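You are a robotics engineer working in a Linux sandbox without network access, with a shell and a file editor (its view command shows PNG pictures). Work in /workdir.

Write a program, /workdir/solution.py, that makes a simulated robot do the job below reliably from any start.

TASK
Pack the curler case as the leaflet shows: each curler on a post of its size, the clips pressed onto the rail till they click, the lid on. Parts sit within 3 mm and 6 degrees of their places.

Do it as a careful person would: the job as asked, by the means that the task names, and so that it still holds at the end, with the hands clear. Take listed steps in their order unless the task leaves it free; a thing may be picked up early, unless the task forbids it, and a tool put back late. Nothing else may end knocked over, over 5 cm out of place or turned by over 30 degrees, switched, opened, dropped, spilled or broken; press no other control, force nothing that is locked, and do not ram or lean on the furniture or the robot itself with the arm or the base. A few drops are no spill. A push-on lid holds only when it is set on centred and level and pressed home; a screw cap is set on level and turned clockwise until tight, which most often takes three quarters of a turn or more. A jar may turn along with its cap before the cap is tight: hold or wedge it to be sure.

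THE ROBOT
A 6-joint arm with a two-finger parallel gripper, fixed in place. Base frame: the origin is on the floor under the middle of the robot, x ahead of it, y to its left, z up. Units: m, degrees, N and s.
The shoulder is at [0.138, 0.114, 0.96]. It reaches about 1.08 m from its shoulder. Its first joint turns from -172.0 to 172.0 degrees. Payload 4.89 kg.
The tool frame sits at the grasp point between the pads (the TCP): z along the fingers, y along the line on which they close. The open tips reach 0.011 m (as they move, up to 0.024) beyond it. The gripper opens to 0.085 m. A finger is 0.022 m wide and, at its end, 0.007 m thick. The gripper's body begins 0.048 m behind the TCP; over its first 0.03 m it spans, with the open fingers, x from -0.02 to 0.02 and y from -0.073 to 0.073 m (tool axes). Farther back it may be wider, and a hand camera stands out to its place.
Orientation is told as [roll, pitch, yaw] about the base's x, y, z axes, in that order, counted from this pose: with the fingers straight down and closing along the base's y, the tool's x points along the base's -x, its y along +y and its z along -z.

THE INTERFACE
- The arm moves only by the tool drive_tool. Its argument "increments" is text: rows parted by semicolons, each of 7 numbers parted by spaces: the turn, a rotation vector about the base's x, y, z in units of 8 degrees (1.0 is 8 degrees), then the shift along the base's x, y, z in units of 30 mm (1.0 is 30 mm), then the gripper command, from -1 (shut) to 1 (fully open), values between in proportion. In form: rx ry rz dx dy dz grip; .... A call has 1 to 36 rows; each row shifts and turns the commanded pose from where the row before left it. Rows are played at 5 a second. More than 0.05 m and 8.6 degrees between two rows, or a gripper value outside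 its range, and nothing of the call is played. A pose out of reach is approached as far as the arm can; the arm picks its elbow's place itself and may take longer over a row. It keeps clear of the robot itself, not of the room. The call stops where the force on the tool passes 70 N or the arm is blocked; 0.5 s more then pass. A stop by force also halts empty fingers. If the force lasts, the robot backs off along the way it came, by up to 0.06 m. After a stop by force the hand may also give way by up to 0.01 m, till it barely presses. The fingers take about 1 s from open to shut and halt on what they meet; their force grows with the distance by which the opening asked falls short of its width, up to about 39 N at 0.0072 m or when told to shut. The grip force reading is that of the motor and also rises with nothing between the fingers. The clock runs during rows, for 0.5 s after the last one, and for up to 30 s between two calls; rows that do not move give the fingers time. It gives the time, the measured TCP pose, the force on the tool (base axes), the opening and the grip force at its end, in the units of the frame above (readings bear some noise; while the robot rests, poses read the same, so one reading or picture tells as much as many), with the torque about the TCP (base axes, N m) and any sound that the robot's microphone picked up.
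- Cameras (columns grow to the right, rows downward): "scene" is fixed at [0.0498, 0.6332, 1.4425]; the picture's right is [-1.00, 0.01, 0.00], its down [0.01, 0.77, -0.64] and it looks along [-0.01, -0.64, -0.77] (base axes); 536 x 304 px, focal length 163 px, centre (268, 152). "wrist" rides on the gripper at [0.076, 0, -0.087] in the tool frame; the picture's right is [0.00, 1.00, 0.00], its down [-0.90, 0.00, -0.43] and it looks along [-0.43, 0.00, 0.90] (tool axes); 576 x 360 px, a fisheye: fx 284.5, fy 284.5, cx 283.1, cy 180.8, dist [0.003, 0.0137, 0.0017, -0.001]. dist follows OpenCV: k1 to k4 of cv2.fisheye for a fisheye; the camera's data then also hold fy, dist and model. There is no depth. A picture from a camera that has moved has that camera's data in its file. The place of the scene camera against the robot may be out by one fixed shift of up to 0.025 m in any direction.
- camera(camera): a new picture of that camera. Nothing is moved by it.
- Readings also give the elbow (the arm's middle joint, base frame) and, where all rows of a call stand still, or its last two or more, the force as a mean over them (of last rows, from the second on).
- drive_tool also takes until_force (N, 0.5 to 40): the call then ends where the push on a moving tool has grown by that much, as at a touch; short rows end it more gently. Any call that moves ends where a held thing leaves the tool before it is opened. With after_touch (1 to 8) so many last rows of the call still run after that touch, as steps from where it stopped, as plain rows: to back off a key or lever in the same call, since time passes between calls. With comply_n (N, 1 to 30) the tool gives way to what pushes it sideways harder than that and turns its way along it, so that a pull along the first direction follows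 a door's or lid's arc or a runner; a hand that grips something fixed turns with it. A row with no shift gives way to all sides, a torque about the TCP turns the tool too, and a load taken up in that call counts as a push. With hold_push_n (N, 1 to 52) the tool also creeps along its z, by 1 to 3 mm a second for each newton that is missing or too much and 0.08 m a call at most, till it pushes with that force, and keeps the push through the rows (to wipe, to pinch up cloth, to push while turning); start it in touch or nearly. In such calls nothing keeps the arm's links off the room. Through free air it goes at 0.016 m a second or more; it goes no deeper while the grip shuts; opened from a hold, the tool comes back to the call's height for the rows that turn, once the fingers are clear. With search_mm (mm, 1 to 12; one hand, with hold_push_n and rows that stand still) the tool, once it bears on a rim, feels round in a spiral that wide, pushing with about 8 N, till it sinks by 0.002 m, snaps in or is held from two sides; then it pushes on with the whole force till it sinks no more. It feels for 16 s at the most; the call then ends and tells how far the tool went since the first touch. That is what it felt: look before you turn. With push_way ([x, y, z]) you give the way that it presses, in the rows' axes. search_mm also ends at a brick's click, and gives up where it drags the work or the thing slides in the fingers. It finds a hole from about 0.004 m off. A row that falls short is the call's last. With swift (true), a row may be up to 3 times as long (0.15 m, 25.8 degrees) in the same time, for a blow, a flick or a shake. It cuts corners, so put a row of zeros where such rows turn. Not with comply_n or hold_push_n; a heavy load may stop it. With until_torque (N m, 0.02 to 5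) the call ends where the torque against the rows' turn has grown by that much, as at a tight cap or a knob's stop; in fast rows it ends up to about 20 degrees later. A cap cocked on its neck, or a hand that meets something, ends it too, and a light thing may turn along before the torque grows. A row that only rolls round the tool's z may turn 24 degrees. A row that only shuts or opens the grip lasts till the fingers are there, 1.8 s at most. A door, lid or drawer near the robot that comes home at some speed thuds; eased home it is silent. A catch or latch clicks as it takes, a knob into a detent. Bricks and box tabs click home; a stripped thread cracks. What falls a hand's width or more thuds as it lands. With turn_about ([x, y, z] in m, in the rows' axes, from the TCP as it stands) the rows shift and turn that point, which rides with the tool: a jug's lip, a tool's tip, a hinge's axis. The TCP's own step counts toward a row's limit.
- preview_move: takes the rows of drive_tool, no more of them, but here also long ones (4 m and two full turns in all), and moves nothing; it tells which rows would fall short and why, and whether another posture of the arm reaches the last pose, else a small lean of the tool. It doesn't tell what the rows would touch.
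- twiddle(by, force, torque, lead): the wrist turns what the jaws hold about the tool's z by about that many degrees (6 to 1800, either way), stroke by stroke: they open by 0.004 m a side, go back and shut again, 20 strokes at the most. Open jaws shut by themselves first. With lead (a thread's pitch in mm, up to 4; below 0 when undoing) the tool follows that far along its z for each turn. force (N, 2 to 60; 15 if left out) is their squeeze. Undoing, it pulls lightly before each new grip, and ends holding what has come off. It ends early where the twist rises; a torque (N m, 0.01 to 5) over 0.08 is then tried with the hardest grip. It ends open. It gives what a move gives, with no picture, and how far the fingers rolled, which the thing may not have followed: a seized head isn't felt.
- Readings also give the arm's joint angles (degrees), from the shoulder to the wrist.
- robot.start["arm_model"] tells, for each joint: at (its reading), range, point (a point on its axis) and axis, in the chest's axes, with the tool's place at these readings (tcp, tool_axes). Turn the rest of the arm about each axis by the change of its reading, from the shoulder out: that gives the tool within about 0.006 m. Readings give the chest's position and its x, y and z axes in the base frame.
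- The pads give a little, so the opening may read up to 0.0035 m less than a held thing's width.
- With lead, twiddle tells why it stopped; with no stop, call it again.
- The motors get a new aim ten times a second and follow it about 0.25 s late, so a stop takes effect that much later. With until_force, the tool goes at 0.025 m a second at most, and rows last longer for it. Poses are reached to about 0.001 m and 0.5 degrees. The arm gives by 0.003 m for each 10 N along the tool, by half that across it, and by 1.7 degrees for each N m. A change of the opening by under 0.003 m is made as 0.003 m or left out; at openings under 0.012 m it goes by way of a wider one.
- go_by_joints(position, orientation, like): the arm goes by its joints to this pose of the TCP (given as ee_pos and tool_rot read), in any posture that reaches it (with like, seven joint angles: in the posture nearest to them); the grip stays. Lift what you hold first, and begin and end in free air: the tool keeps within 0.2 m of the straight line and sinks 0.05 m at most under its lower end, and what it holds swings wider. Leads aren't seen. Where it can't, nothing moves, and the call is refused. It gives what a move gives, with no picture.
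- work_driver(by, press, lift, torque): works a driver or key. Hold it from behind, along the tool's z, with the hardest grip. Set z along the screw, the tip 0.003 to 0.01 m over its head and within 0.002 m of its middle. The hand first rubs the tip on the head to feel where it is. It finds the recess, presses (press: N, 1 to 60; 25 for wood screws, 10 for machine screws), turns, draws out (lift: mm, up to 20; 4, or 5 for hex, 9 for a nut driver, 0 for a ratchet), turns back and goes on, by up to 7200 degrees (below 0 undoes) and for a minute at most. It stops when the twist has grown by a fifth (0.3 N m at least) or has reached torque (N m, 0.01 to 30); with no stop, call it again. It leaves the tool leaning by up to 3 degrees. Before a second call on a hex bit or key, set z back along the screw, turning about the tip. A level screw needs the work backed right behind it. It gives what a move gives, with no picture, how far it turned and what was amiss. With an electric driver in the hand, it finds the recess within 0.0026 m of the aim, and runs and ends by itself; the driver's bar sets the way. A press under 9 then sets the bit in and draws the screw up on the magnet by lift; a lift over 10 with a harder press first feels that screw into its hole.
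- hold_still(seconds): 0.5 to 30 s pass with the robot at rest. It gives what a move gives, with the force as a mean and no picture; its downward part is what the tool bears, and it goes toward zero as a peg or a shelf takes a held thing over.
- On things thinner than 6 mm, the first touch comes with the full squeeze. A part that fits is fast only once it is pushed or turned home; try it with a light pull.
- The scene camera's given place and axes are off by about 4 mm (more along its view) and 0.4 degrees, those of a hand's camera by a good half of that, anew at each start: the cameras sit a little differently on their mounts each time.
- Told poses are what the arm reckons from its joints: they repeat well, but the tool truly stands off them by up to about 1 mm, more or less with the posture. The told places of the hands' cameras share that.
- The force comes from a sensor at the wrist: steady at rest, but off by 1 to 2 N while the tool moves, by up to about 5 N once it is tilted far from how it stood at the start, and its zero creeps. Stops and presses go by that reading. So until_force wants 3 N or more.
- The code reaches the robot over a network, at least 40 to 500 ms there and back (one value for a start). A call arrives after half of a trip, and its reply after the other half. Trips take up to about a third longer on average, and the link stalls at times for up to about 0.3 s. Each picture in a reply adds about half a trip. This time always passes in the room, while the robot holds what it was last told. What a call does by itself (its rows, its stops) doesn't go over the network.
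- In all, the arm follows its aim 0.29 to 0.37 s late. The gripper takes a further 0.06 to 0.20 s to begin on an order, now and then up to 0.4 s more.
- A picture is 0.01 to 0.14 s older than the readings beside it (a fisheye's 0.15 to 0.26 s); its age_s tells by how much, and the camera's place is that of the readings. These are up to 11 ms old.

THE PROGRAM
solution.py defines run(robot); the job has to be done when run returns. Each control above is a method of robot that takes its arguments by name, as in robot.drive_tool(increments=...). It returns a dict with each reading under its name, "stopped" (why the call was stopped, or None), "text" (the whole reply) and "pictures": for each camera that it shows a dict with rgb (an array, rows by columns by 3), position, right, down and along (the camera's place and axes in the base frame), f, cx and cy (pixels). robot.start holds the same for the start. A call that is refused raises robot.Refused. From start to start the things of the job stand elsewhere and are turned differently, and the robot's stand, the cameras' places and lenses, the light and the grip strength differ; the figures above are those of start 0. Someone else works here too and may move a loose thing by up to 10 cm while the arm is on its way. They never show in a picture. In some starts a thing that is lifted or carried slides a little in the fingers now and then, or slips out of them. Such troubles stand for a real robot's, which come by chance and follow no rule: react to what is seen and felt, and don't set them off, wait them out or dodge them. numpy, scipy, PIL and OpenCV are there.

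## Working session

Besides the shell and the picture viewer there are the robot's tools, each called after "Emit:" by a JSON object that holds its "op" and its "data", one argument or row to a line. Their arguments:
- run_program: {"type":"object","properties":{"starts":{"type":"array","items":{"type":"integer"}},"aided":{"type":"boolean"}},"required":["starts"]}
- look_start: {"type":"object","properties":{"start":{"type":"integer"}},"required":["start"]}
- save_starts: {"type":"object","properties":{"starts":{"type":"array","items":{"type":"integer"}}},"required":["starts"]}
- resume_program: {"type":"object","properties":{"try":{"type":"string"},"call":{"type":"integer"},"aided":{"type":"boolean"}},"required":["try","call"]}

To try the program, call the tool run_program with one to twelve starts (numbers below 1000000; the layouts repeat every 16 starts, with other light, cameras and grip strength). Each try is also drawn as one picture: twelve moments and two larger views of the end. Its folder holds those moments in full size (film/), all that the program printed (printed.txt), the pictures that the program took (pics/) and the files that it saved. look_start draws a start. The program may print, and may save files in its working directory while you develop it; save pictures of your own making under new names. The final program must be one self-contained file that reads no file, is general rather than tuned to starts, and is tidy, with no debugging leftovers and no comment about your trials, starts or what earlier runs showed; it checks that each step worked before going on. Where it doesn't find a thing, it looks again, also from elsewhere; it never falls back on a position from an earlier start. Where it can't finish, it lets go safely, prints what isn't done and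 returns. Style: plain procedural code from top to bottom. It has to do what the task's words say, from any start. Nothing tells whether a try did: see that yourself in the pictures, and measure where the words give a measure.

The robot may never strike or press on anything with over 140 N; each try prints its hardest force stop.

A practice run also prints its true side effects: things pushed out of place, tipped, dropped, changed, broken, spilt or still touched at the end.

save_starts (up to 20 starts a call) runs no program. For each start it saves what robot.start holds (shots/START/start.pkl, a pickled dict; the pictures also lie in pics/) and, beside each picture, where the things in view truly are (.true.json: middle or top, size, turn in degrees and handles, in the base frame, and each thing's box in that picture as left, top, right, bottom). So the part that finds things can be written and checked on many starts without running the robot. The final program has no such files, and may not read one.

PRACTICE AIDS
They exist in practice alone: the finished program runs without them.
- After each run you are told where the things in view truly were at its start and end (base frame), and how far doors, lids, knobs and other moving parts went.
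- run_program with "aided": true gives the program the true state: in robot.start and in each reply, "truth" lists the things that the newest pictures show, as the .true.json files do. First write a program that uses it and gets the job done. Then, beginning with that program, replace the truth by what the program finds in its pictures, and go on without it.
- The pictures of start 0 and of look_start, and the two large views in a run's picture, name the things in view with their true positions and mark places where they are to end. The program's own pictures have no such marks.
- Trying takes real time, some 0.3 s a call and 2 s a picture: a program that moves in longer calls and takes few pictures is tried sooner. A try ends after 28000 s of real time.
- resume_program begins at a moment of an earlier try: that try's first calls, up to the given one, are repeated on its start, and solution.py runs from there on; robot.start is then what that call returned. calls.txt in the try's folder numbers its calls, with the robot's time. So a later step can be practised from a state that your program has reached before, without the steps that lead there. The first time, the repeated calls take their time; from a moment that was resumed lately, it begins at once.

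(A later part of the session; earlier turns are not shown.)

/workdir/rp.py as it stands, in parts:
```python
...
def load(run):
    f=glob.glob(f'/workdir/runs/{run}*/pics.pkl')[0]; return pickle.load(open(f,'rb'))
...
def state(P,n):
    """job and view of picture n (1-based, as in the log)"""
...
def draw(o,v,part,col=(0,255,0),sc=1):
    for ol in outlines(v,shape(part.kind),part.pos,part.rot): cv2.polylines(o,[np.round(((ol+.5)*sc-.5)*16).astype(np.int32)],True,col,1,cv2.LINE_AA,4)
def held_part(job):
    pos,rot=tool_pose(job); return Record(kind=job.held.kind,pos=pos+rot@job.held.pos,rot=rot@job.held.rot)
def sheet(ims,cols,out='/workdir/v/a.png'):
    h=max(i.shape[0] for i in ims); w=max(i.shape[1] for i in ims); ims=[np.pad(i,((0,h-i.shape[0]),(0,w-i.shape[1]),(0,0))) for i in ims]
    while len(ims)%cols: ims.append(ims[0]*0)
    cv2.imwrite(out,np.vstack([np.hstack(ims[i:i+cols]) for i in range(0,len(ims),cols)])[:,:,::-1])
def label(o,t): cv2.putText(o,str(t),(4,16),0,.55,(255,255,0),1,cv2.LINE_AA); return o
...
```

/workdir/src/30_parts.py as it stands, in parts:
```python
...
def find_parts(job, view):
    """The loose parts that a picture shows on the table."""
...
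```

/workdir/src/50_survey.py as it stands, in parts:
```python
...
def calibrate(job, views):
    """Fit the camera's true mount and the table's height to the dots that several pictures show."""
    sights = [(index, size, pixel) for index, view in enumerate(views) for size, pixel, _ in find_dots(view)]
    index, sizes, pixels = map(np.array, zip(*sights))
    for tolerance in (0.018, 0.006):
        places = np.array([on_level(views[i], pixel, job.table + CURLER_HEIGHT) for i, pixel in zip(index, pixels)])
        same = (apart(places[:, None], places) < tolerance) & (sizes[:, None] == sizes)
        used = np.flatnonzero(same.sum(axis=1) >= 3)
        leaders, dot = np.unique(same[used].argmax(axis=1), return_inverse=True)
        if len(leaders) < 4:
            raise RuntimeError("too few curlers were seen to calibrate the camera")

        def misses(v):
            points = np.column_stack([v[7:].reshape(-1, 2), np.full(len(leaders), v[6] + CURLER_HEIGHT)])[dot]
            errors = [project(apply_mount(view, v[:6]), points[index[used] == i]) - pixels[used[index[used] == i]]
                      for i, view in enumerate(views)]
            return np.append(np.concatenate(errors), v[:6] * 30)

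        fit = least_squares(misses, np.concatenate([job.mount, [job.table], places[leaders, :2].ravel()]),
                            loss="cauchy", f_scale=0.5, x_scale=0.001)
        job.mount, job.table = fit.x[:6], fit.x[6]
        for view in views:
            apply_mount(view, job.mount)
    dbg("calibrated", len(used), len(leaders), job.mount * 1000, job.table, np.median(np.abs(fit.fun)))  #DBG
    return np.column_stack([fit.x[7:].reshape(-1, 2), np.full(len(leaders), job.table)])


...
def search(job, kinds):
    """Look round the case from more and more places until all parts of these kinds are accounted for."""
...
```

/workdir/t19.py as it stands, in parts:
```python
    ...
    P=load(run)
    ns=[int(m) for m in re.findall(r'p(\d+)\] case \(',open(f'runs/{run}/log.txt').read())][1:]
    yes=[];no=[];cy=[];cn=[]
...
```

Emit:
{"op": "run_program", "data": {
  "starts": [1,2,4,6,7,8,9,10,12,13,14,15]
}}

```text
start 1: the program ran to its end; ended at 901 s after 554 calls; force stops 0; side effects: none; picture: runs/014_start1/film.png
truly, at the start (base frame, m): curler case middle [0.401, -0.601, 0.781], turned -135.0 degrees; large curler middle [0.008, -0.866, 0.77], turned 163.0 degrees; large curler middle [0.575, -0.724, 0.77], turned 57.0 degrees; large curler middle [0.188, -0.667, 0.77], turned 95.0 degrees; large curler middle [0.309, -0.774, 0.77], turned -136.0 degrees; medium curler middle [0.137, -0.723, 0.77], turned -146.0 degrees; medium curler middle [0.263, -0.917, 0.77], turned -45.0 degrees; medium curler middle [0.171, -0.842, 0.77], turned 161.0 degrees; medium curler middle [0.067, -0.79, 0.77], turned -119.0 degrees; small curler middle [0.431, -0.855, 0.77], turned -52.0 degrees; small curler middle [0.354, -0.87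, 0.77], turned -175.0 degrees; small curler middle [0.255, -0.825, 0.77], turned -53.0 degrees; small curler middle [0.222, -0.545, 0.77], turned 144.0 degrees; curler case lid middle [0.696, -0.469, 0.791], turned -136.0 degrees; curler clip middle [0.489, -0.384, 0.748], turned -80.0 degrees; curler clip middle [0.588, -0.294, 0.748], turned -85.0 degrees
truly, at the end (base frame, m): curler case middle [0.402, -0.602, 0.781], turned -135.0 degrees; large curler middle [0.426, -0.672, 0.812], turned -166.0 degrees; large curler middle [0.381, -0.717, 0.812], turned 42.0 degrees; large curler middle [0.516, -0.581, 0.812], turned 126.0 degrees; large curler middle [0.47, -0.626, 0.812], turned -106.0 degrees; medium curler middle [0.477, -0.542, 0.812], turned -115.0 degrees; medium curler middle [0.343, -0.679, 0.812], turned -29.0 degrees; medium curler middle [0.387, -0.633, 0.812], turned 176.0 degrees; medium curler middle [0.432, -0.588, 0.812], turned -89.0 degrees; small curler middle [0.31, -0.647, 0.812], turned -52.0 degrees; small curler middle [0.355, -0.601, 0.812], turned -175.0 degrees; small curler middle [0.399, -0.556, 0.812], turned -38.0 degrees; small curler middle [0.445, -0.511, 0.812], turned 160.0 degrees; curler case lid middle [0.402, -0.602, 0.825], turned -134.0 degrees; curler clip middle [0.332, -0.561, 0.801], turned -135.0 degrees; curler clip middle [0.276, -0.618, 0.801], turned 45.0 degrees
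The case is packed and its lid is on.

start 2: the program ran to its end; ended at 1083 s after 563 calls; force stops 0; side effects: none; picture: runs/014_start2/film.png
truly, at the start (base frame, m): curler case middle [0.53, 0.45, 0.781], turned -90.0 degrees; large curler middle [0.492, 0.224, 0.77], turned -53.0 degrees; large curler middle [0.366, 0.253, 0.77], turned -23.0 degrees; large curler middle [0.512, 0.005, 0.77], turned 4.0 degrees; large curler middle [0.361, 0.34, 0.77], turned -124.0 degrees; medium curler middle [0.356, 0.133, 0.77], turned 89.0 degrees; medium curler middle [0.686, 0.378, 0.77], turned 22.0 degrees; medium curler middle [0.583, 0.088, 0.77], turned 175.0 degrees; medium curler middle [0.589, 0.154, 0.77], turned 128.0 degrees; small curler middle [0.735, 0.088, 0.77], turned 148.0 degrees; small curler middle [0.407, 0.088, 0.77], turned -98.0 degrees; small curler middle [0.65, 0.262, 0.77], turned -147.0 degrees; small curler middle [0.521, 0.1, 0.77], turned -3.0 degrees; curler case lid middle [0.566, 0.759, 0.791], turned -92.0 degrees; curler clip middle [0.405, 0.89, 0.748], turned 123.0 degrees; curler clip middle [0.374, 0.953, 0.748], turned -29.0 degrees
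truly, at the end (base frame, m): curler case middle [0.529, 0.449, 0.781], turned -89.0 degrees; large curler middle [0.597, 0.354, 0.812], turned -53.0 degrees; large curler middle [0.593, 0.546, 0.812], turned -6.0 degrees; large curler middle [0.594, 0.482, 0.812], turned 96.0 degrees; large curler middle [0.596, 0.418, 0.812], turned -93.0 degrees; medium curler middle [0.542, 0.353, 0.812], turned 149.0 degrees; medium curler middle [0.542, 0.417, 0.812], turned 39.0 degrees; medium curler middle [0.54, 0.481, 0.812], turned -139.0 degrees; medium curler middle [0.539, 0.545, 0.812], turned -170.0 degrees; small curler middle [0.497, 0.352, 0.812], turned 179.0 degrees; small curler middle [0.495, 0.416, 0.812], turned -38.0 degrees; small curler middle [0.494, 0.48, 0.812], turned -117.0 degrees; small curler middle [0.493, 0.544, 0.812], turned 43.0 degrees; curler case lid middle [0.529, 0.449, 0.825], turned -89.0 degrees; curler clip middle [0.451, 0.428, 0.801], turned 91.0 degrees; curler clip middle [0.45, 0.508, 0.801], turned -89.0 degrees
The case is packed and its lid is on.

start 4: the program ran to its end; ended at 1513 s after 923 calls; force stops 0; side effects: none; picture: runs/014_start4/film.png
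truly, at the start (base frame, m): curler case middle [0.532, 0.423, 0.781], turned -91.0 degrees; large curler middle [0.483, 0.083, 0.77], turned 176.0 degrees; large curler middle [0.732, 0.343, 0.77], turned 83.0 degrees; large curler middle [0.678, 0.001, 0.77], turned 112.0 degrees; large curler middle [0.724, 0.528, 0.77], turned -5.0 degrees; medium curler middle [0.419, 0.006, 0.77], turned -113.0 degrees; medium curler middle [0.717, 0.219, 0.77], turned -81.0 degrees; medium curler middle [0.485, 0.224, 0.77], turned -113.0 degrees; medium curler middle [0.59, -0.082, 0.77], turned -70.0 degrees; small curler middle [0.742, 0.143, 0.77], turned 102.0 degrees; small curler middle [0.381, 0.229, 0.77], turned 124.0 degrees; small curler middle [0.52, 0.15, 0.77], turned 55.0 degrees; small curler middle [0.63, 0.2, 0.77], turned -65.0 degrees; curler case lid middle [0.551, 0.759, 0.791], turned 92.0 degrees; curler clip middle [0.391, 0.955, 0.748], turned 30.0 degrees; curler clip middle [0.403, 0.665, 0.748], turned 28.0 degrees
truly, at the end (base frame, m): 
Not finished: a medium curler could not be put in its place. Not in place: 1 x medium curler, 4 x small curler, 6 x clip, 1 x lid.

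start 6: the program ran to its end; ended at 1025 s after 543 calls; force stops 0; side effects: none; picture: runs/014_start6/film.png
truly, at the start (base frame, m): curler case middle [0.63, 0.45, 0.781], turned -90.0 degrees; large curler middle [0.886, 0.239, 0.77], turned 76.0 degrees; large curler middle [0.823, 0.477, 0.77], turned 172.0 degrees; large curler middle [0.65, 0.264, 0.77], turned -122.0 degrees; large curler middle [0.608, 0.181, 0.77], turned -163.0 degrees; medium curler middle [0.83, 0.392, 0.77], turned 65.0 degrees; medium curler middle [0.657, 0.027, 0.77], turned -125.0 degrees; medium curler middle [0.538, 0.124, 0.77], turned -179.0 degrees; medium curler middle [0.531, 0.239, 0.77], turned 119.0 degrees; small curler middle [0.896, 0.167, 0.77], turned -18.0 degrees; small curler middle [0.455, 0.335, 0.77], turned 43.0 degrees; small curler middle [0.452, 0.105, 0.77], turned 48.0 degrees; small curler middle [0.834, 0.318, 0.77], turned -73.0 degrees; curler case lid middle [0.736, 0.782, 0.791], turned -93.0 degrees; curler clip middle [0.466, 0.607, 0.748], turned 65.0 degrees; curler clip middle [0.485, 0.743, 0.748], turned 125.0 degrees
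truly, at the end (base frame, m): curler case middle [0.629, 0.45, 0.781], turned -90.0 degrees; large curler middle [0.695, 0.419, 0.812], turned 122.0 degrees; large curler middle [0.695, 0.354, 0.812], turned 173.0 degrees; large curler middle [0.694, 0.483, 0.812], turned -91.0 degrees; large curler middle [0.694, 0.547, 0.812], turned -133.0 degrees; medium curler middle [0.641, 0.354, 0.812], turned 95.0 degrees; medium curler middle [0.64, 0.547, 0.812], turned -80.0 degrees; medium curler middle [0.64, 0.483, 0.812], turned -148.0 degrees; medium curler middle [0.641, 0.418, 0.812], turned 135.0 degrees; small curler middle [0.595, 0.354, 0.812], turned -3.0 degrees; small curler middle [0.594, 0.482, 0.812], turned 44.0 degrees; small curler middle [0.594, 0.546, 0.812], turned 93.0 degrees; small curler middle [0.596, 0.418, 0.812], turned -57.0 degrees; curler case lid middle [0.628, 0.451, 0.825], turned -90.0 degrees; curler clip middle [0.551, 0.39, 0.801], turned 91.0 degrees; curler clip middle [0.55, 0.55, 0.801], turned 90.0 degrees
The case is packed and its lid is on.

start 7: the program ran to its end; ended at 921 s after 556 calls; force stops 0; side effects: none; picture: runs/014_start7/film.png
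truly, at the start (base frame, m): curler case middle [0.644, 0.433, 0.781], turned -92.0 degrees; large curler middle [0.702, 0.008, 0.77], turned 86.0 degrees; large curler middle [0.756, 0.233, 0.77], turned -86.0 degrees; large curler middle [0.496, 0.029, 0.77], turned -100.0 degrees; large curler middle [0.506, 0.117, 0.77], turned -56.0 degrees; medium curler middle [0.589, -0.031, 0.77], turned -115.0 degrees; medium curler middle [0.646, 0.244, 0.77], turned 105.0 degrees; medium curler middle [0.468, 0.254, 0.77], turned -137.0 degrees; medium curler middle [0.669, 0.078, 0.77], turned 168.0 degrees; small curler middle [0.77, 0.013, 0.77], turned 137.0 degrees; small curler middle [0.44, 0.35, 0.77], turned -177.0 degrees; small curler middle [0.54, 0.22, 0.77], turned -4.0 degrees; small curler middle [0.801, 0.422, 0.77], turned -81.0 degrees; curler case lid middle [0.759, 0.807, 0.791], turned -107.0 degrees; curler clip middle [0.49, 0.829, 0.748], turned 41.0 degrees; curler clip middle [0.542, 0.697, 0.748], turned -63.0 degrees
truly, at the end (base frame, m): curler case middle [0.644, 0.432, 0.781], turned -92.0 degrees; large curler middle [0.709, 0.399, 0.812], turned 163.0 degrees; large curler middle [0.707, 0.334, 0.812], turned -89.0 degrees; large curler middle [0.711, 0.463, 0.812], turned -87.0 degrees; large curler middle [0.713, 0.526, 0.812], turned -13.0 degrees; medium curler middle [0.659, 0.528, 0.812], turned -72.0 degrees; medium curler middle [0.653, 0.336, 0.812], turned 149.0 degrees; medium curler middle [0.655, 0.4, 0.812], turned -124.0 degrees; medium curler middle [0.657, 0.464, 0.812], turned -163.0 degrees; small curler middle [0.608, 0.402, 0.812], turned 165.0 degrees; small curler middle [0.611, 0.466, 0.812], turned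 -178.0 degrees; small curler middle [0.613, 0.529, 0.812], turned 25.0 degrees; small curler middle [0.607, 0.338, 0.812], turned -68.0 degrees; curler case lid middle [0.643, 0.433, 0.825], turned -92.0 degrees; curler clip middle [0.568, 0.495, 0.801], turned 88.0 degrees; curler clip middle [0.567, 0.455, 0.801], turned 88.0 degrees
The case is packed and its lid is on.

start 8: the program ran to its end; ended at 918 s after 569 calls; force stops 0; side effects: none; picture: runs/014_start8/film.png
truly, at the start (base frame, m): curler case middle [0.58, 0.35, 0.781], turned -90.0 degrees; large curler middle [0.478, -0.046, 0.77], turned -141.0 degrees; large curler middle [0.751, 0.228, 0.77], turned 81.0 degrees; large curler middle [0.5, 0.165, 0.77], turned 96.0 degrees; large curler middle [0.653, 0.028, 0.77], turned 101.0 degrees; medium curler middle [0.587, 0.082, 0.77], turned -113.0 degrees; medium curler middle [0.855, 0.06, 0.77], turned 95.0 degrees; medium curler middle [0.46, 0.042, 0.77], turned 78.0 degrees; medium curler middle [0.383, 0.048, 0.77], turned 11.0 degrees; small curler middle [0.493, 0.099, 0.77], turned 72.0 degrees; small curler middle [0.416, 0.288, 0.77], turned 123.0 degrees; small curler middle [0.673, -0.096, 0.77], turned 81.0 degrees; small curler middle [0.576, 0.168, 0.77], turned 6.0 degrees; curler case lid middle [0.684, 0.773, 0.791], turned 59.0 degrees; curler clip middle [0.507, 0.539, 0.748], turned 179.0 degrees; curler clip middle [0.484, 0.629, 0.748], turned -77.0 degrees
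truly, at the end (base frame, m): curler case middle [0.58, 0.349, 0.781], turned -89.0 degrees; large curler middle [0.645, 0.383, 0.812], turned -65.0 degrees; large curler middle [0.647, 0.318, 0.812], turned 66.0 degrees; large curler middle [0.647, 0.255, 0.812], turned 96.0 degrees; large curler middle [0.645, 0.447, 0.812], turned 132.0 degrees; medium curler middle [0.59, 0.446, 0.812], turned -82.0 degrees; medium curler middle [0.593, 0.254, 0.812], turned 125.0 degrees; medium curler middle [0.592, 0.382, 0.812], turned 79.0 degrees; medium curler middle [0.592, 0.318, 0.812], turned 87.0 degrees; small curler middle [0.545, 0.445, 0.812], turned 103.0 degrees; small curler middle [0.546, 0.381, 0.812], turned 124.0 degrees; small curler middle [0.547, 0.253, 0.812], turned 112.0 degrees; small curler middle [0.547, 0.317, 0.812], turned 52.0 degrees; curler case lid middle [0.58, 0.349, 0.825], turned 91.0 degrees; curler clip middle [0.502, 0.369, 0.801], turned 91.0 degrees; curler clip middle [0.503, 0.249, 0.801], turned -89.0 degrees
The case is packed and its lid is on.

start 9: the program ran to its end; ended at 969 s after 647 calls; force stops 0; side effects: none; picture: runs/014_start9/film.png
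truly, at the start (base frame, m): curler case middle [0.73, 0.05, 0.781], turned -90.0 degrees; large curler middle [0.7, -0.154, 0.77], turned 65.0 degrees; large curler middle [0.905, 0.06, 0.77], turned 86.0 degrees; large curler middle [0.965, -0.359, 0.77], turned -49.0 degrees; large curler middle [0.56, -0.258, 0.77], turned -136.0 degrees; medium curler middle [0.568, -0.062, 0.77], turned 131.0 degrees; medium curler middle [0.649, -0.367, 0.77], turned 171.0 degrees; medium curler middle [0.544, -0.126, 0.77], turned 125.0 degrees; medium curler middle [0.633, -0.151, 0.77], turned -30.0 degrees; small curler middle [0.791, -0.327, 0.77], turned 122.0 degrees; small curler middle [0.555, -0.002, 0.77], turned 54.0 degrees; small curler middle [0.676, -0.232, 0.77], turned -18.0 degrees; small curler middle [0.861, -0.265, 0.77], turned -126.0 degrees; curler case lid middle [0.809, 0.387, 0.791], turned -86.0 degrees; curler clip middle [0.661, 0.354, 0.748], turned 18.0 degrees; curler clip middle [0.655, 0.417, 0.748], turned -151.0 degrees
truly, at the end (base frame, m): curler case middle [0.73, 0.05, 0.781], turned -90.0 degrees; large curler middle [0.797, 0.081, 0.812], turned 95.0 degrees; large curler middle [0.797, -0.046, 0.812], turned 71.0 degrees; large curler middle [0.796, 0.017, 0.812], turned -4.0 degrees; large curler middle [0.796, 0.145, 0.812], turned -90.0 degrees; medium curler middle [0.743, 0.017, 0.812], turned 147.0 degrees; medium curler middle [0.743, -0.046, 0.812], turned -144.0 degrees; medium curler middle [0.742, 0.081, 0.812], turned -174.0 degrees; medium curler middle [0.742, 0.145, 0.812], turned 1.0 degrees; small curler middle [0.696, -0.047, 0.812], turned 137.0 degrees; small curler middle [0.696, 0.081, 0.812],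 turned 69.0 degrees; small curler middle [0.696, 0.145, 0.812], turned 12.0 degrees; small curler middle [0.696, 0.017, 0.812], turned -110.0 degrees; curler case lid middle [0.809, 0.387, 0.791], turned -86.0 degrees; curler clip middle [0.661, 0.354, 0.748], turned 18.0 degrees; curler clip middle [0.655, 0.417, 0.748], turned -151.0 degrees
Not finished: a clip could not be put in its place. Not in place: 5 x clip, 1 x lid.

start 10: the program ran to its end; ended at 984 s after 553 calls; force stops 0; side effects: none; picture: runs/014_start10/film.png
truly, at the start (base frame, m): curler case middle [0.678, 0.379, 0.781], turned -88.0 degrees; large curler middle [0.806, 0.184, 0.77], turned -58.0 degrees; large curler middle [0.523, 0.167, 0.77], turned -109.0 degrees; large curler middle [0.509, 0.317, 0.77], turned -124.0 degrees; large curler middle [0.57, 0.083, 0.77], turned -106.0 degrees; medium curler middle [0.796, -0.011, 0.77], turned 135.0 degrees; medium curler middle [0.788, 0.097, 0.77], turned 113.0 degrees; medium curler middle [0.882, 0.318, 0.77], turned 166.0 degrees; medium curler middle [0.609, -0.088, 0.77], turned -149.0 degrees; small curler middle [0.707, 0.204, 0.77], turned 77.0 degrees; small curler middle [0.705, 0.136, 0.77], turned 23.0 degrees; small curler middle [0.855, -0.04, 0.77], turned -104.0 degrees; small curler middle [0.632, 0.132, 0.77], turned 22.0 degrees; curler case lid middle [0.724, 0.782, 0.791], turned 93.0 degrees; curler clip middle [0.493, 0.559, 0.748], turned 51.0 degrees; curler clip middle [0.491, 0.855, 0.748], turned 153.0 degrees
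truly, at the end (base frame, m): curler case middle [0.678, 0.379, 0.781], turned -88.0 degrees; large curler middle [0.746, 0.35, 0.812], turned -71.0 degrees; large curler middle [0.742, 0.477, 0.812], turned -62.0 degrees; large curler middle [0.747, 0.286, 0.812], turned -137.0 degrees; large curler middle [0.744, 0.413, 0.812], turned -74.0 degrees; medium curler middle [0.69, 0.411, 0.812], turned 167.0 degrees; medium curler middle [0.692, 0.348, 0.812], turned 129.0 degrees; medium curler middle [0.694, 0.284, 0.812], turned 167.0 degrees; medium curler middle [0.688, 0.476, 0.812], turned -102.0 degrees; small curler middle [0.646, 0.346, 0.812], turned 124.0 degrees; small curler middle [0.644, 0.41, 0.812], turned 54.0 degrees; small curler middle [0.648, 0.282, 0.812], turned -72.0 degrees; small curler middle [0.642, 0.474, 0.812], turned 54.0 degrees; curler case lid middle [0.679, 0.38, 0.825], turned 92.0 degrees; curler clip middle [0.601, 0.357, 0.801], turned 92.0 degrees; curler clip middle [0.599, 0.437, 0.801], turned 92.0 degrees
The case is packed and its lid is on.

start 12: the program ran to its end; ended at 993 s after 561 calls; force stops 0; side effects: none; picture: runs/014_start12/film.png
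truly, at the start (base frame, m): curler case middle [0.553, 0.505, 0.781], turned -89.0 degrees; large curler middle [0.636, 0.079, 0.77], turned 37.0 degrees; large curler middle [0.531, 0.291, 0.77], turned -25.0 degrees; large curler middle [0.707, 0.074, 0.77], turned -180.0 degrees; large curler middle [0.772, 0.506, 0.77], turned -176.0 degrees; medium curler middle [0.61, 0.227, 0.77], turned 34.0 degrees; medium curler middle [0.631, 0.305, 0.77], turned 177.0 degrees; medium curler middle [0.455, 0.25, 0.77], turned -88.0 degrees; medium curler middle [0.718, 0.374, 0.77], turned -102.0 degrees; small curler middle [0.408, 0.408, 0.77], turned -99.0 degrees; small curler middle [0.482, 0.192, 0.77], turned 2.0 degrees; small curler middle [0.706, 0.286, 0.77], turned 124.0 degrees; small curler middle [0.693, 0.189, 0.77], turned 165.0 degrees; curler case lid middle [0.657, 0.87, 0.791], turned -93.0 degrees; curler clip middle [0.491, 0.926, 0.748], turned -62.0 degrees; curler clip middle [0.406, 0.658, 0.748], turned 174.0 degrees
truly, at the end (base frame, m): curler case middle [0.551, 0.502, 0.781], turned -87.0 degrees; large curler middle [0.616, 0.536, 0.812], turned 85.0 degrees; large curler middle [0.614, 0.6, 0.812], turned -22.0 degrees; large curler middle [0.619, 0.472, 0.812], turned -116.0 degrees; large curler middle [0.622, 0.409, 0.812], turned -159.0 degrees; medium curler middle [0.562, 0.534, 0.812], turned 70.0 degrees; medium curler middle [0.564, 0.47, 0.812], turned -164.0 degrees; medium curler middle [0.559, 0.598, 0.812], turned -55.0 degrees; medium curler middle [0.568, 0.406, 0.812], turned -99.0 degrees; small curler middle [0.522, 0.404, 0.812], turned -111.0 degrees; small curler middle [0.513, 0.596, 0.812], turned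 36.0 degrees; small curler middle [0.519, 0.468, 0.812], turned 142.0 degrees; small curler middle [0.516, 0.532, 0.812], turned -163.0 degrees; curler case lid middle [0.551, 0.501, 0.825], turned -87.0 degrees; curler clip middle [0.472, 0.518, 0.801], turned -87.0 degrees; curler clip middle [0.478, 0.398, 0.801], turned -87.0 degrees
The case is packed and its lid is on.

start 13: the program ran to its end; ended at 1204 s after 586 calls; force stops 0; side effects: none; picture: runs/014_start13/film.png
truly, at the start (base frame, m): curler case middle [0.644, 0.395, 0.781], turned -92.0 degrees; large curler middle [0.561, 0.2, 0.77], turned 96.0 degrees; large curler middle [0.812, 0.322, 0.77], turned 49.0 degrees; large curler middle [0.555, -0.05, 0.77], turned 149.0 degrees; large curler middle [0.802, 0.099, 0.77], turned -135.0 degrees; medium curler middle [0.48, 0.452, 0.77], turned 123.0 degrees; medium curler middle [0.837, 0.235, 0.77], turned -11.0 degrees; medium curler middle [0.712, 0.092, 0.77], turned 86.0 degrees; medium curler middle [0.482, 0.299, 0.77], turned -47.0 degrees; small curler middle [0.477, 0.124, 0.77], turned 114.0 degrees; small curler middle [0.712, 0.042, 0.77], turned -87.0 degrees; small curler middle [0.71, 0.175, 0.77], turned -44.0 degrees; small curler middle [0.599, 0.096, 0.77], turned 127.0 degrees; curler case lid middle [0.69, 0.729, 0.791], turned -103.0 degrees; curler clip middle [0.496, 0.543, 0.748], turned 23.0 degrees; curler clip middle [0.516, 0.658, 0.748], turned 108.0 degrees
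truly, at the end (base frame, m): curler case middle [0.644, 0.396, 0.781], turned -92.0 degrees; large curler middle [0.712, 0.426, 0.812], turned 109.0 degrees; large curler middle [0.709, 0.362, 0.812], turned 46.0 degrees; large curler middle [0.714, 0.49, 0.812], turned -168.0 degrees; large curler middle [0.707, 0.298, 0.812], turned -77.0 degrees; medium curler middle [0.653, 0.3, 0.812], turned 106.0 degrees; medium curler middle [0.657, 0.428, 0.812], turned 2.0 degrees; medium curler middle [0.655, 0.364, 0.812], turned -70.0 degrees; medium curler middle [0.66, 0.492, 0.812], turned -33.0 degrees; small curler middle [0.614, 0.494, 0.812], turned 143.0 degrees; small curler middle [0.61, 0.366, 0.812], turned -59.0 degrees; small curler middle [0.607, 0.302, 0.812], turned -30.0 degrees; small curler middle [0.612, 0.43, 0.812], turned 156.0 degrees; curler case lid middle [0.644, 0.397, 0.825], turned -92.0 degrees; curler clip middle [0.567, 0.419, 0.801], turned 88.0 degrees; curler clip middle [0.566, 0.379, 0.801], turned 88.0 degrees
The case is packed and its lid is on.

start 14: the program ran to its end; ended at 2032 s after 1030 calls; force stops 0; side effects: none; picture: runs/014_start14/film.png
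truly, at the start (base frame, m): curler case middle [0.58, 0.35, 0.781], turned -90.0 degrees; large curler middle [0.578, -0.004, 0.77], turned -164.0 degrees; large curler middle [0.415, 0.083, 0.77], turned -50.0 degrees; large curler middle [0.602, 0.102, 0.77], turned 174.0 degrees; large curler middle [0.808, -0.085, 0.77], turned 67.0 degrees; medium curler middle [0.536, 0.143, 0.77], turned 175.0 degrees; medium curler middle [0.529, -0.093, 0.77], turned 56.0 degrees; medium curler middle [0.404, 0.303, 0.77], turned -24.0 degrees; medium curler middle [0.423, 0.225, 0.77], turned -45.0 degrees; small curler middle [0.76, 0.116, 0.77], turned 82.0 degrees; small curler middle [0.754, 0.07, 0.77], turned -84.0 degrees; small curler middle [0.758, 0.358, 0.77], turned 78.0 degrees; small curler middle [0.476, -0.032, 0.77], turned -59.0 degrees; curler case lid middle [0.647, 0.651, 0.791], turned -92.0 degrees; curler clip middle [0.422, 0.614, 0.748], turned -77.0 degrees; curler clip middle [0.441, 0.729, 0.748], turned 1.0 degrees
truly, at the end (base frame, m): curler case middle [0.58, 0.35, 0.781], turned -90.0 degrees; large curler middle [0.646, 0.318, 0.812], turned -149.0 degrees; large curler middle [0.646, 0.446, 0.812], turned 10.0 degrees; large curler middle [0.646, 0.382, 0.812], turned 160.0 degrees; large curler middle [0.647, 0.254, 0.812], turned 128.0 degrees; medium curler middle [0.592, 0.381, 0.812], turned -154.0 degrees; medium curler middle [0.592, 0.446, 0.812], turned 117.0 degrees; medium curler middle [0.592, 0.254, 0.812], turned -9.0 degrees; medium curler middle [0.592, 0.318, 0.812], turned -45.0 degrees; small curler middle [0.547, 0.318, 0.812], turned 97.0 degrees; small curler middle [0.546, 0.382, 0.812], turned -21.0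 degrees; small curler middle [0.545, 0.105, 0.77], turned -45.0 degrees; small curler middle [0.546, 0.445, 0.812], turned 2.0 degrees; curler case lid middle [0.647, 0.651, 0.791], turned -92.0 degrees; curler clip middle [0.422, 0.614, 0.748], turned -77.0 degrees; curler clip middle [0.441, 0.729, 0.748], turned 1.0 degrees
Not finished: a small curler could not be put in its place. Not in place: 1 x small curler, 6 x clip, 1 x lid.

start 15: the program ran to its end; ended at 903 s after 547 calls; force stops 0; side effects: none; picture: runs/014_start15/film.png
truly, at the start (base frame, m): curler case middle [0.73, 0.129, 0.781], turned -72.0 degrees; large curler middle [0.637, -0.161, 0.77], turned -4.0 degrees; large curler middle [0.623, -0.071, 0.77], turned -178.0 degrees; large curler middle [0.573, -0.142, 0.77], turned -157.0 degrees; large curler middle [0.829, -0.153, 0.77], turned 77.0 degrees; medium curler middle [0.738, -0.223, 0.77], turned 79.0 degrees; medium curler middle [0.611, -0.366, 0.77], turned -29.0 degrees; medium curler middle [0.563, -0.215, 0.77], turned 174.0 degrees; medium curler middle [0.717, -0.075, 0.77], turned -1.0 degrees; small curler middle [0.773, -0.346, 0.77], turned -79.0 degrees; small curler middle [0.858, -0.088, 0.77], turned -14.0 degrees; small curler middle [0.679, -0.273, 0.77], turned 154.0 degrees; small curler middle [0.745, -0.279, 0.77], turned -144.0 degrees; curler case lid middle [0.798, 0.499, 0.791], turned 100.0 degrees; curler clip middle [0.603, 0.637, 0.748], turned 163.0 degrees; curler clip middle [0.536, 0.329, 0.748], turned 172.0 degrees
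truly, at the end (base frame, m): curler case middle [0.73, 0.129, 0.781], turned -72.0 degrees; large curler middle [0.763, 0.241, 0.812], turned 29.0 degrees; large curler middle [0.783, 0.18, 0.812], turned -130.0 degrees; large curler middle [0.803, 0.118, 0.812], turned -123.0 degrees; large curler middle [0.822, 0.059, 0.812], turned 125.0 degrees; medium curler middle [0.751, 0.103, 0.812], turned 157.0 degrees; medium curler middle [0.771, 0.041, 0.812], turned 48.0 degrees; medium curler middle [0.712, 0.225, 0.812], turned -138.0 degrees; medium curler middle [0.732, 0.163, 0.812], turned 46.0 degrees; small curler middle [0.727, 0.027, 0.812], turned -46.0 degrees; small curler middle [0.707, 0.088, 0.812], turned 5.0 degrees; small curler middle [0.668, 0.21, 0.812], turned -159.0 degrees; small curler middle [0.688, 0.15, 0.812], turned -111.0 degrees; curler case lid middle [0.73, 0.129, 0.825], turned 108.0 degrees; curler clip middle [0.637, 0.162, 0.801], turned 108.0 degrees; curler clip middle [0.674, 0.048, 0.801], turned 108.0 degrees
The case is packed and its lid is on.
```

```bash
cd /workdir && cat > odd.py <<'EOF'
"""odd.py PREFIX [max]: the unusual lines of each log"""
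import sys,re,glob
mx=int(sys.argv[2]) if len(sys.argv)>2 else 14
def nums(s): return [float(x) for x in re.findall(r'-?\d+\.?\d*(?:e-?\d+)?',s)]
for d in sorted(glob.glob(f'/workdir/runs/{sys.argv[1]}*'),key=lambda d:int(d.split('start')[1])):
    out=[]; prev=None
    for l in open(d+'/log.txt'):
        l=l.rstrip(); b=l.split('] ',1)[1] if '] ' in l else l; odd=False
        if b.startswith(('LOST','STOP','touched','SEATED','STRAY','case None','NOTE')): odd=True
        if b.startswith('HEARD') and b!="HEARD ['heard: snap']": odd=True
        if b.startswith('ARRIVE'):
            e=nums(re.search(r'\[(.*?)\]',b).group(1)); odd='False' in b[:14] or max(map(abs,e))>4; l=l.split(' time_s')[0][:150]
        if b.startswith('take') and ' False ' in b: odd=True
        if b.startswith('grasped') and nums(b)[0]<0.01: odd=True
        if b.startswith('down at'): odd=abs(nums(b)[2])>4
        elif b.startswith('down'):
            e=nums(re.search(r'\[(.*?)\]',b).group(1)); odd=abs(e[2])>4 and (prev is None or prev[:12]!=b[:12] or abs(nums(re.search(r'\[(.*?)\]',prev).group(1))[2]-e[2])>1)
        if b.startswith('TIPS') and ('clip' in b or abs(nums(b)[2])>1.5): odd=True
        if b.startswith('case (array'):
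            c=nums(b.replace('float64',''))
            if 'last' in dir() and last and ((c[0]-last[0])**2+(c[1]-last[1])**2)**.5>2.5: odd=True; l=l[:14]+' case moved %.1f %.1f %.1f'%(c[0]-last[0],c[1]-last[1],c[3]-last[3])
            last=c
        if b.startswith('calibrated'): last=None
        if odd: out.append(re.sub(r'\s+',' ',l)[:170])
        prev=b if b.startswith('down ') and not b.startswith('down at') else None
    print('==',d.split('/')[-1],open(d+'/printed.txt').read().strip()[:60],l[:40])
    for o in out[:mx]: print('  ',o)
    if len(out)>mx: print('   ...',len(out))
EOF
python3 odd.py 014 12
```

```text
== 014_start1 The case is packed and its lid is on. [900.5 p94] END calls 460 cpu 37
   [587.7 p61] down clip True [ 0.11 -0.076 14.097] [0.3, -0.3, 0.3] 0.0157
   [714.9 p72] take clip pack lean 0 skew 0 w 0.017 cost 0.96 False [ 506.644 -321.832 757.428] [0. 0. 1.]
   [792.3 p81] take clip pack lean 0 skew 0 w 0.017 cost 1.02 False [ 505.749 -322.022 757.428] [0. 0. 1.]
   [802.0 p83] take clip pack lean 0 skew 0 w 0.017 cost 0.86 False [ 506.144 -322.243 757.428] [0. 0. 1.]
   [811.5 p85] take clip pack lean 0 skew 0 w 0.017 cost 0.87 False [ 506.18 -322.656 757.428] [0. 0. 1.]
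   [837.0 p88] down clip True [ 0.333 -0.113 14.801] [0.4, -0.3, 0.2] 0.0157
== 014_start2 The case is packed and its lid is on. [1082.6 p91] END calls 472 cpu 33
   [ 90.9 p12] grasped 0.0 21.8 [ 0.168 0.158 -0.936]
   [524.4 p49] take clip pack lean 0 skew 0 w 0.017 cost 0.90 False [389.157 238.95 757.99 ] [-0. -0. 1.]
== 014_start4 Not finished: a medium curler could not be put in its place. [1512.2 p153] END calls 770 cpu 56
   [298.4 p36] STOP stopped in row 7: the held thing left the tool; the commanded pose is now the measured one [0.5518, 0.2006, 0.887] [0.4, -0.5, -0.5]
   [299.6 p36] ARRIVE False [ 13.793 -125.964 -29.393] 14.2 [0.538 0.327 0.916] [10.5, 12.4, 0.0, 122.3, 147.3, 96.2, 24.7]
   [299.6 p36] LOST medium 0.0 [0.552 0.201 0.887]
   [376.2 p45] down medium True [ 0.044 0.092 39.6 ] [0.2, -0.8, 1.3] 0.0328
   [418.6 p49] down medium True [ 0.652 -0.409 39.8 ] [0.6, -0.4, 0.1] 0.0324
   [461.2 p53] down medium True [ 0.549 -0.718 39.7 ] [0.7, 0.1, 1.4] 0.032
   [504.1 p57] down medium True [-0.314 0.268 39.899] [0.6, -0.1, 0.8] 0.0328
   [546.8 p61] down medium True [ 0.16 0.092 40.099] [0.3, -0.3, 0.9] 0.032
   [589.7 p65] down medium True [-0.358 0.193 39.601] [0.6, -0.3, 1.0] 0.0328
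   [632.0 p69] down medium True [ 0.498 -0.095 39.901] [0.7, -0.5, 1.0] 0.032
   [674.7 p73] down medium True [ 0.664 -0.528 40.002] [1.0, -0.7, 0.8] 0.0328
   [718.0 p77] down medium True [ 0.571 -0.246 39.904] [0.6, -0.4, 1.2] 0.0324
   ... 33
== 014_start6 The case is packed and its lid is on. [1024.6 p87] END calls 456 cpu 34
   [180.9 p21] down large True [ 0.124 0.341 36.607] [0.3, 1.0, -0.3] 0.0402
   [950.1 p81] down clip True [ 0.681 -0.639 14.502] [-0.8, 1.4, 0.6] 0.0156
== 014_start7 The case is packed and its lid is on. [920.7 p92] END calls 464 cpu 36
   [ 52.0 p12] take large pack lean 0 skew 0 w 0.041 cost 1.61 False [505.345 116.616 770.589] [0. 0. 1.]
   [ 81.6 p15] down large True [ 0.231 0.152 18.7 ] [0.7, 0.3, 0.6] 0.04
== 014_start8 The case is packed and its lid is on. [918.2 p95] END calls 474 cpu 38
   [172.8 p25] down large True [ 0.399 0.099 36.301] [-0.4, 0.3, 0.0] 0.0405
   [419.4 p49] down small True [ 0.414 0.606 36.221] [0.1, -0.4, -1.5] 0.0265
   [605.8 p67] take clip pack lean 0 skew 0 w 0.017 cost 0.96 False [405.023 349.815 758.847] [0. 0. 1.]
== 014_start9 Not finished: a clip could not be put in its place. Not in p [969.0 p141] END calls 506 cpu 60
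   [107.5 p17] take large pack lean 0 skew 0 w 0.041 cost 1.86 False [905.101 60.33 770.03 ] [0. 0. 1.]
   [475.9 p54] STOP stopped in row 13: the held thing left the tool; the commanded pose is now the measured one [0.5441, 0.1372, 0.7996] [-2.8, -1.6, 0.9]
   [477.0 p54] ARRIVE False [-0.531 0.041 24.808] 0.4 [0.545 0.137 0.775] [24.4, 40.9, 0.0, 124.4, 175.2, 149.8, -101.3]
   [483.1 p55] take clip pack lean 0 skew 0 w 0.017 cost 1.04 False [555.202 118.85 758.53 ] [ 0. -0. 1.]
   [495.2 p57] take clip tip lean -30 skew 0 w 0.026 cost 2.94 False [653.915 416.697 748.53 ] [-0.514 0.858 0. ]
   [505.7 p59] take clip tip lean -30 skew 0 w 0.026 cost 3.17 False [655.467 416.674 748.53 ] [-0.483 0.876 0. ]
   [516.4 p61] take clip tip lean -30 skew 0 w 0.026 cost 3.07 False [654.867 416.778 748.53 ] [-0.479 0.878 0. ]
   [526.8 p63] take clip tip lean -30 skew 0 w 0.026 cost 3.18 False [655.37 416.773 748.53 ] [-0.481 0.877 0. ]
   [537.4 p65] take clip tip lean -30 skew 0 w 0.026 cost 3.11 False [655.053 417.332 748.53 ] [-0.481 0.877 0. ]
   [548.5 p67] take clip tip lean -30 skew 0 w 0.026 cost 2.85 False [654.949 416.815 748.53 ] [-0.497 0.868 0. ]
   [559.3 p69] take clip tip lean -38 skew 0 w 0.026 cost 3.41 False [655.28 417.229 748.53 ] [-0.462 0.887 0. ]
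   [571.0 p71] take clip tip lean -38 skew 0 w 0.026 cost 2.95 False [655.2 416.818 748.53 ] [-0.491 0.871 0. ]
   ... 45
== 014_start10 The case is packed and its lid is on. [983.3 p89] END calls 464 cpu 29
   [303.5 p33] down medium True [ 0.04 0.143 36.8 ] [-0.7, 0.0, -0.2] 0.0332
== 014_start12 The case is packed and its lid is on. [993.1 p91] END calls 470 cpu 35
   [419.3 p46] down small True [-0.156 0.451 35.596] [0.1, 1.7, -0.2] 0.0258
   [526.2 p54] down at [0.81 0.82 6.136] [2.0, -1.4, -1.4]
   [554.4 p56] down clip True [-0.104 0.748 9.899] [0.7, -0.1, 0.3] 0.0156
   [627.3 p61] down clip True [0.415 0.621 9.399] [0.6, 0.2, -0.1] 0.0156
   [850.6 p77] STOP stopped in row 4: the held thing left the tool; the commanded pose is now the measured one [0.4076, 0.6672, 0.8777] [-1.3, -0.2, 0.0]
   [860.2 p78] take clip pack lean 0 skew 0 w 0.017 cost 1.19 False [515.639 290.092 757.805] [-0. 0. 1.]
   [969.6 p88] down lid True [ 0.639 -0.022 4.92 ] [1.4, -1.5, -2.7] 0.018
   [991.4 p90] TIPS lid [ 0.215 -0.368 -1.705] False
== 014_start13 The case is packed and its lid is on. [1203.5 p95] END calls 491 cpu 35
   [155.6 p17] down large True [ 0.127 -0.523 43.999] [0.0, -1.6, 0.1] 0.0401
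   [158.7 p17] down large True [ 0.227 -0.523 6.899] [0.5, -1.0, 0.8] 0.0395
   [195.6 p20] down large True [ 0.294 -0.213 36.807] [0.1, 0.2, -0.2] 0.0401
   [298.2 p28] STOP stopped in row 6: the held thing left the tool; the commanded pose is now the measured one [0.7117, 0.0934, 0.9203] [-0.1, -0.3, 0.0]
   [298.2 p28] LOST medium 0.0 [0.712 0.093 0.92 ]
   [824.5 p68] down clip True [ 0.688 0.082 10.602] [0.5, 0.1, -0.3] 0.0156
== 014_start14 Not finished: a small curler could not be put in its place.  [2031.3 p172] END calls 858 cpu 67
   [476.9 p43] STOP stopped in row 6: the held thing left the tool; the commanded pose is now the measured one [0.7573, 0.3579, 0.9213] [0.2, 0.1, -0.6]
   [476.9 p43] HEARD ['heard: thud']
   [476.9 p43] LOST small 0.0 [0.757 0.358 0.921]
   [587.2 p57] down small True [ 0.271 -0.06 39.898] [0.1, -0.1, 0.7] 0.026
   [638.8 p61] down small True [ 1.332 -0.019 39.699] [0.4, -0.3, 0.5] 0.026
   [689.5 p65] down small True [ 0.699 -0.187 40.002] [0.2, -0.2, 0.6] 0.026
   [740.6 p69] down small True [ 0.518 0.328 39.798] [0.3, -0.3, 0.7] 0.026
   [793.1 p73] down small True [ 1.07 0.155 39.7 ] [0.6, -0.3, 0.6] 0.026
   [842.7 p77] down small True [ 0.869 0.257 39.893] [0.4, 0.0, 0.6] 0.026
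   [892.6 p81] down small True [ 0.48 0.12 39.899] [0.6, -0.4, 0.6] 0.026
   [943.6 p85] down small True [ 0.488 -0.041 40.1 ] [0.8, 0.0, 0.5] 0.026
   [996.1 p89] down small True [-0.107 0.397 39.896] [0.4, 0.0, 0.5] 0.026
   ... 32
== 014_start15 The case is packed and its lid is on. [902.7 p93] END calls 454 cpu 37
```

```bash
cd /workdir && sed -n '/ p36\]/,/ p46\]/p' runs/014_start4/log.txt | cut -c1-150 | grep -v ARRIVE; sed -n '/ p43\]/,/ p57\]/p' runs/014_start14/log.txt | cut -c1-150 | grep -v "ARRIVE\|edges\|grasped"; cat > rq.py <<'EOF'
"""rq.py COLS SCALE run:n run:n ... : sheet of pictures from several runs, with the parts found in them"""
exec(open('/workdir/rp.py').read().split("if __name__")[0])
ims=[]; cache={}
for a in sys.argv[3:]:
    run,n=a.split(':'); 
    if run not in cache: cache[run]=load(run)
    job,v=state(cache[run],int(n)); o=v.rgb.copy()
    if job.held: draw(o,v,held_part(job))
    for q in job.parts: draw(o,v,q,(0,0,255) if q.sure else (255,0,0))
    for q in find_parts(job,v): draw(o,v,q,(0,255,255))
    sc=float(sys.argv[2]); ims.append(label(cv2.resize(o,None,fx=sc,fy=sc,interpolation=cv2.INTER_AREA),a[4:]))
sheet(ims,int(sys.argv[1]))
EOF
python3 rq.py 3 1 014_start4:{37,38,41,42,44,45} 014_start14:{44,45,54}
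```

```text
[287.9 p36] take medium pack lean -15 skew 0 w 0.034 cost 1.73 True [589.31  -81.808 770.016] [0. 0. 1.]
[294.9 p36] grasped 0.0332 32.4 [-0.309 -0.394 -0.229]
[298.4 p36] STOP stopped in row 7: the held thing left the tool; the commanded pose is now the measured one [0.5518, 0.2006, 0.887] [0.4, -0.5, -0.5]
[299.6 p36] LOST medium 0.0 [0.552 0.201 0.887]
[304.8 p38] case (array([530.994, 422.709, 740.016]), np.float64(-90.7438416202887))
[309.2 p39] parts {'large': (0, 0), 'medium': (1, 1), 'small': (4, 4), 'clip': (6, 6), 'lid': (1, 1)}
[316.3 p40] take medium move lean 0 skew 0 w 0.06 cost 2.36 True [570.164 195.432 757.016] [ 0.475 -0.88   0.   ]
[323.0 p40] grasped 0.06 31.2 [-0.264 -0.432 -0.116]
[323.0 p40] set down [0.566 0.143 0.   ] 0 0 cost 1.77
[330.1 p41] down at [0.018 0.191 0.297] [0.2, -0.8, 0.7]
[337.7 p42] take medium tip lean -30 skew 0 w 0.034 cost 2.21 True [547.63  142.712 757.016] [ 0.032 -1.     0.   ]
[344.5 p42] grasped 0.0324 32.4 [-0.372 -0.162 -0.101]
[344.5 p42] set down [0.566 0.108 0.   ] 120 60 cost 2.00
[353.6 p43] down at [ 0.541 -0.396  0.264] [-0.7, -0.4, -1.3]
[360.0 p44] take medium pack lean 0 skew 0 w 0.034 cost 1.25 True [566.343 107.336 770.016] [0. 0. 1.]
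[367.4 p44] grasped 0.0328 31.8 [-0.843  0.064 -0.023]
[372.0 p45] edges 105 104 0.8861850743178402
[376.2 p45] down medium True [ 0.044  0.092 39.6  ] [0.2, -0.8, 1.3] 0.0328
[377.4 p45] down medium True [ 0.044  0.092 39.6  ] [0.1, -0.8, 1.6] 0.0328
[378.6 p45] down medium True [ 0.044  0.092 39.6  ] [0.2, -0.4, 0.9] 0.0328
[378.6 p45] set down [0.531 0.213 0.   ] 120 0 cost 1.08
[389.9 p46] down at [ 0.326  0.083 -0.4  ] [0.8, -0.4, 1.0]
[465.6 p43] take small pack lean 0 skew 0 w 0.027 cost 1.67 True [757.692 358.148 770.508] [0. 0. 1.]
[476.9 p43] STOP stopped in row 6: the held thing left the tool; the commanded pose is now the measured one [0.7573, 0.3579, 0.9213] [0.2, 0.1, -0.6]
[476.9 p43] HEARD ['heard: thud']
[476.9 p43] LOST small 0.0 [0.757 0.358 0.921]
[480.9 p45] case (array([579.486, 349.828, 740.508]), np.float64(-89.93518894934213))
[487.4 p46] parts {'large': (0, 0), 'medium': (0, 0), 'small': (0, 0), 'clip': (6, 6), 'lid': (1, 1)}
[494.0 p47] parts {'large': (0, 0), 'medium': (0, 0), 'small': (0, 0), 'clip': (6, 6), 'lid': (1, 1)}
[500.9 p48] parts {'large': (0, 0), 'medium': (0, 0), 'small': (0, 0), 'clip': (6, 6), 'lid': (1, 1)}
[508.8 p49] parts {'large': (0, 0), 'medium': (0, 0), 'small': (0, 0), 'clip': (6, 6), 'lid': (1, 1)}
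[514.0 p50] parts {'large': (0, 0), 'medium': (0, 0), 'small': (0, 0), 'clip': (6, 6), 'lid': (1, 1)}
[520.4 p51] parts {'large': (0, 0), 'medium': (0, 0), 'small': (0, 1), 'clip': (6, 6), 'lid': (1, 1)}
[524.6 p52] parts {'large': (0, 0), 'medium': (0, 0), 'small': (0, 1), 'clip': (6, 6), 'lid': (1, 1)}
[530.0 p53] parts {'large': (0, 0), 'medium': (0, 0), 'small': (1, 1), 'clip': (6, 6), 'lid': (1, 1)}
[540.1 p54] take small tip lean -30 skew 0 w 0.027 cost 4.90 True [741.136 336.612 754.008] [0.604 0.797 0.   ]
[548.2 p54] set down [0.719 0.14  0.   ] 240 60 cost 2.66
[560.0 p55] down at [ 0.  0. -2.] [-5.6, 2.8, -1.6]
[566.2 p56] take small pack lean 0 skew 0 w 0.027 cost 1.08 True [719.444 140.331 770.508] [0. 0. 1.]
```

View /workdir/v/a.png

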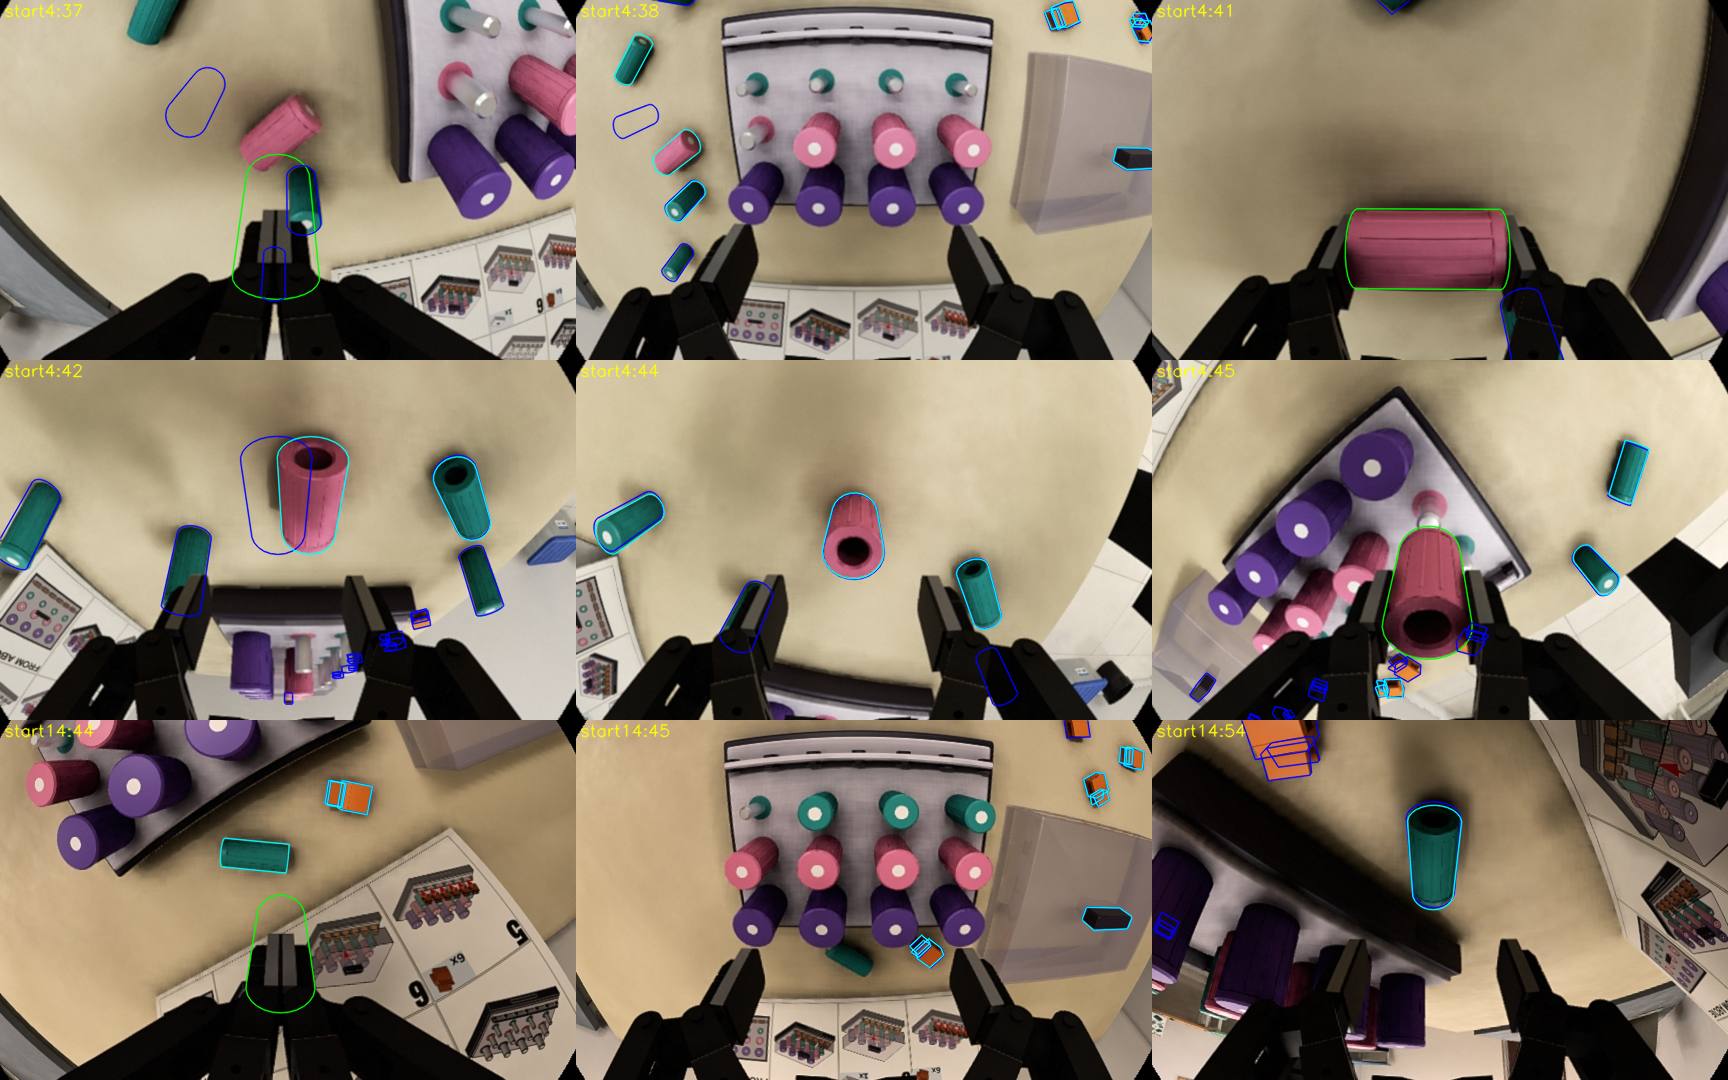

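```bash
cd /workdir && python3 rq.py 3 1 014_start9:{55,56,57,69} 014_start1:{72,83} 014_start2:49 014_start7:12 014_start9:17
```

```text
(no output)
```

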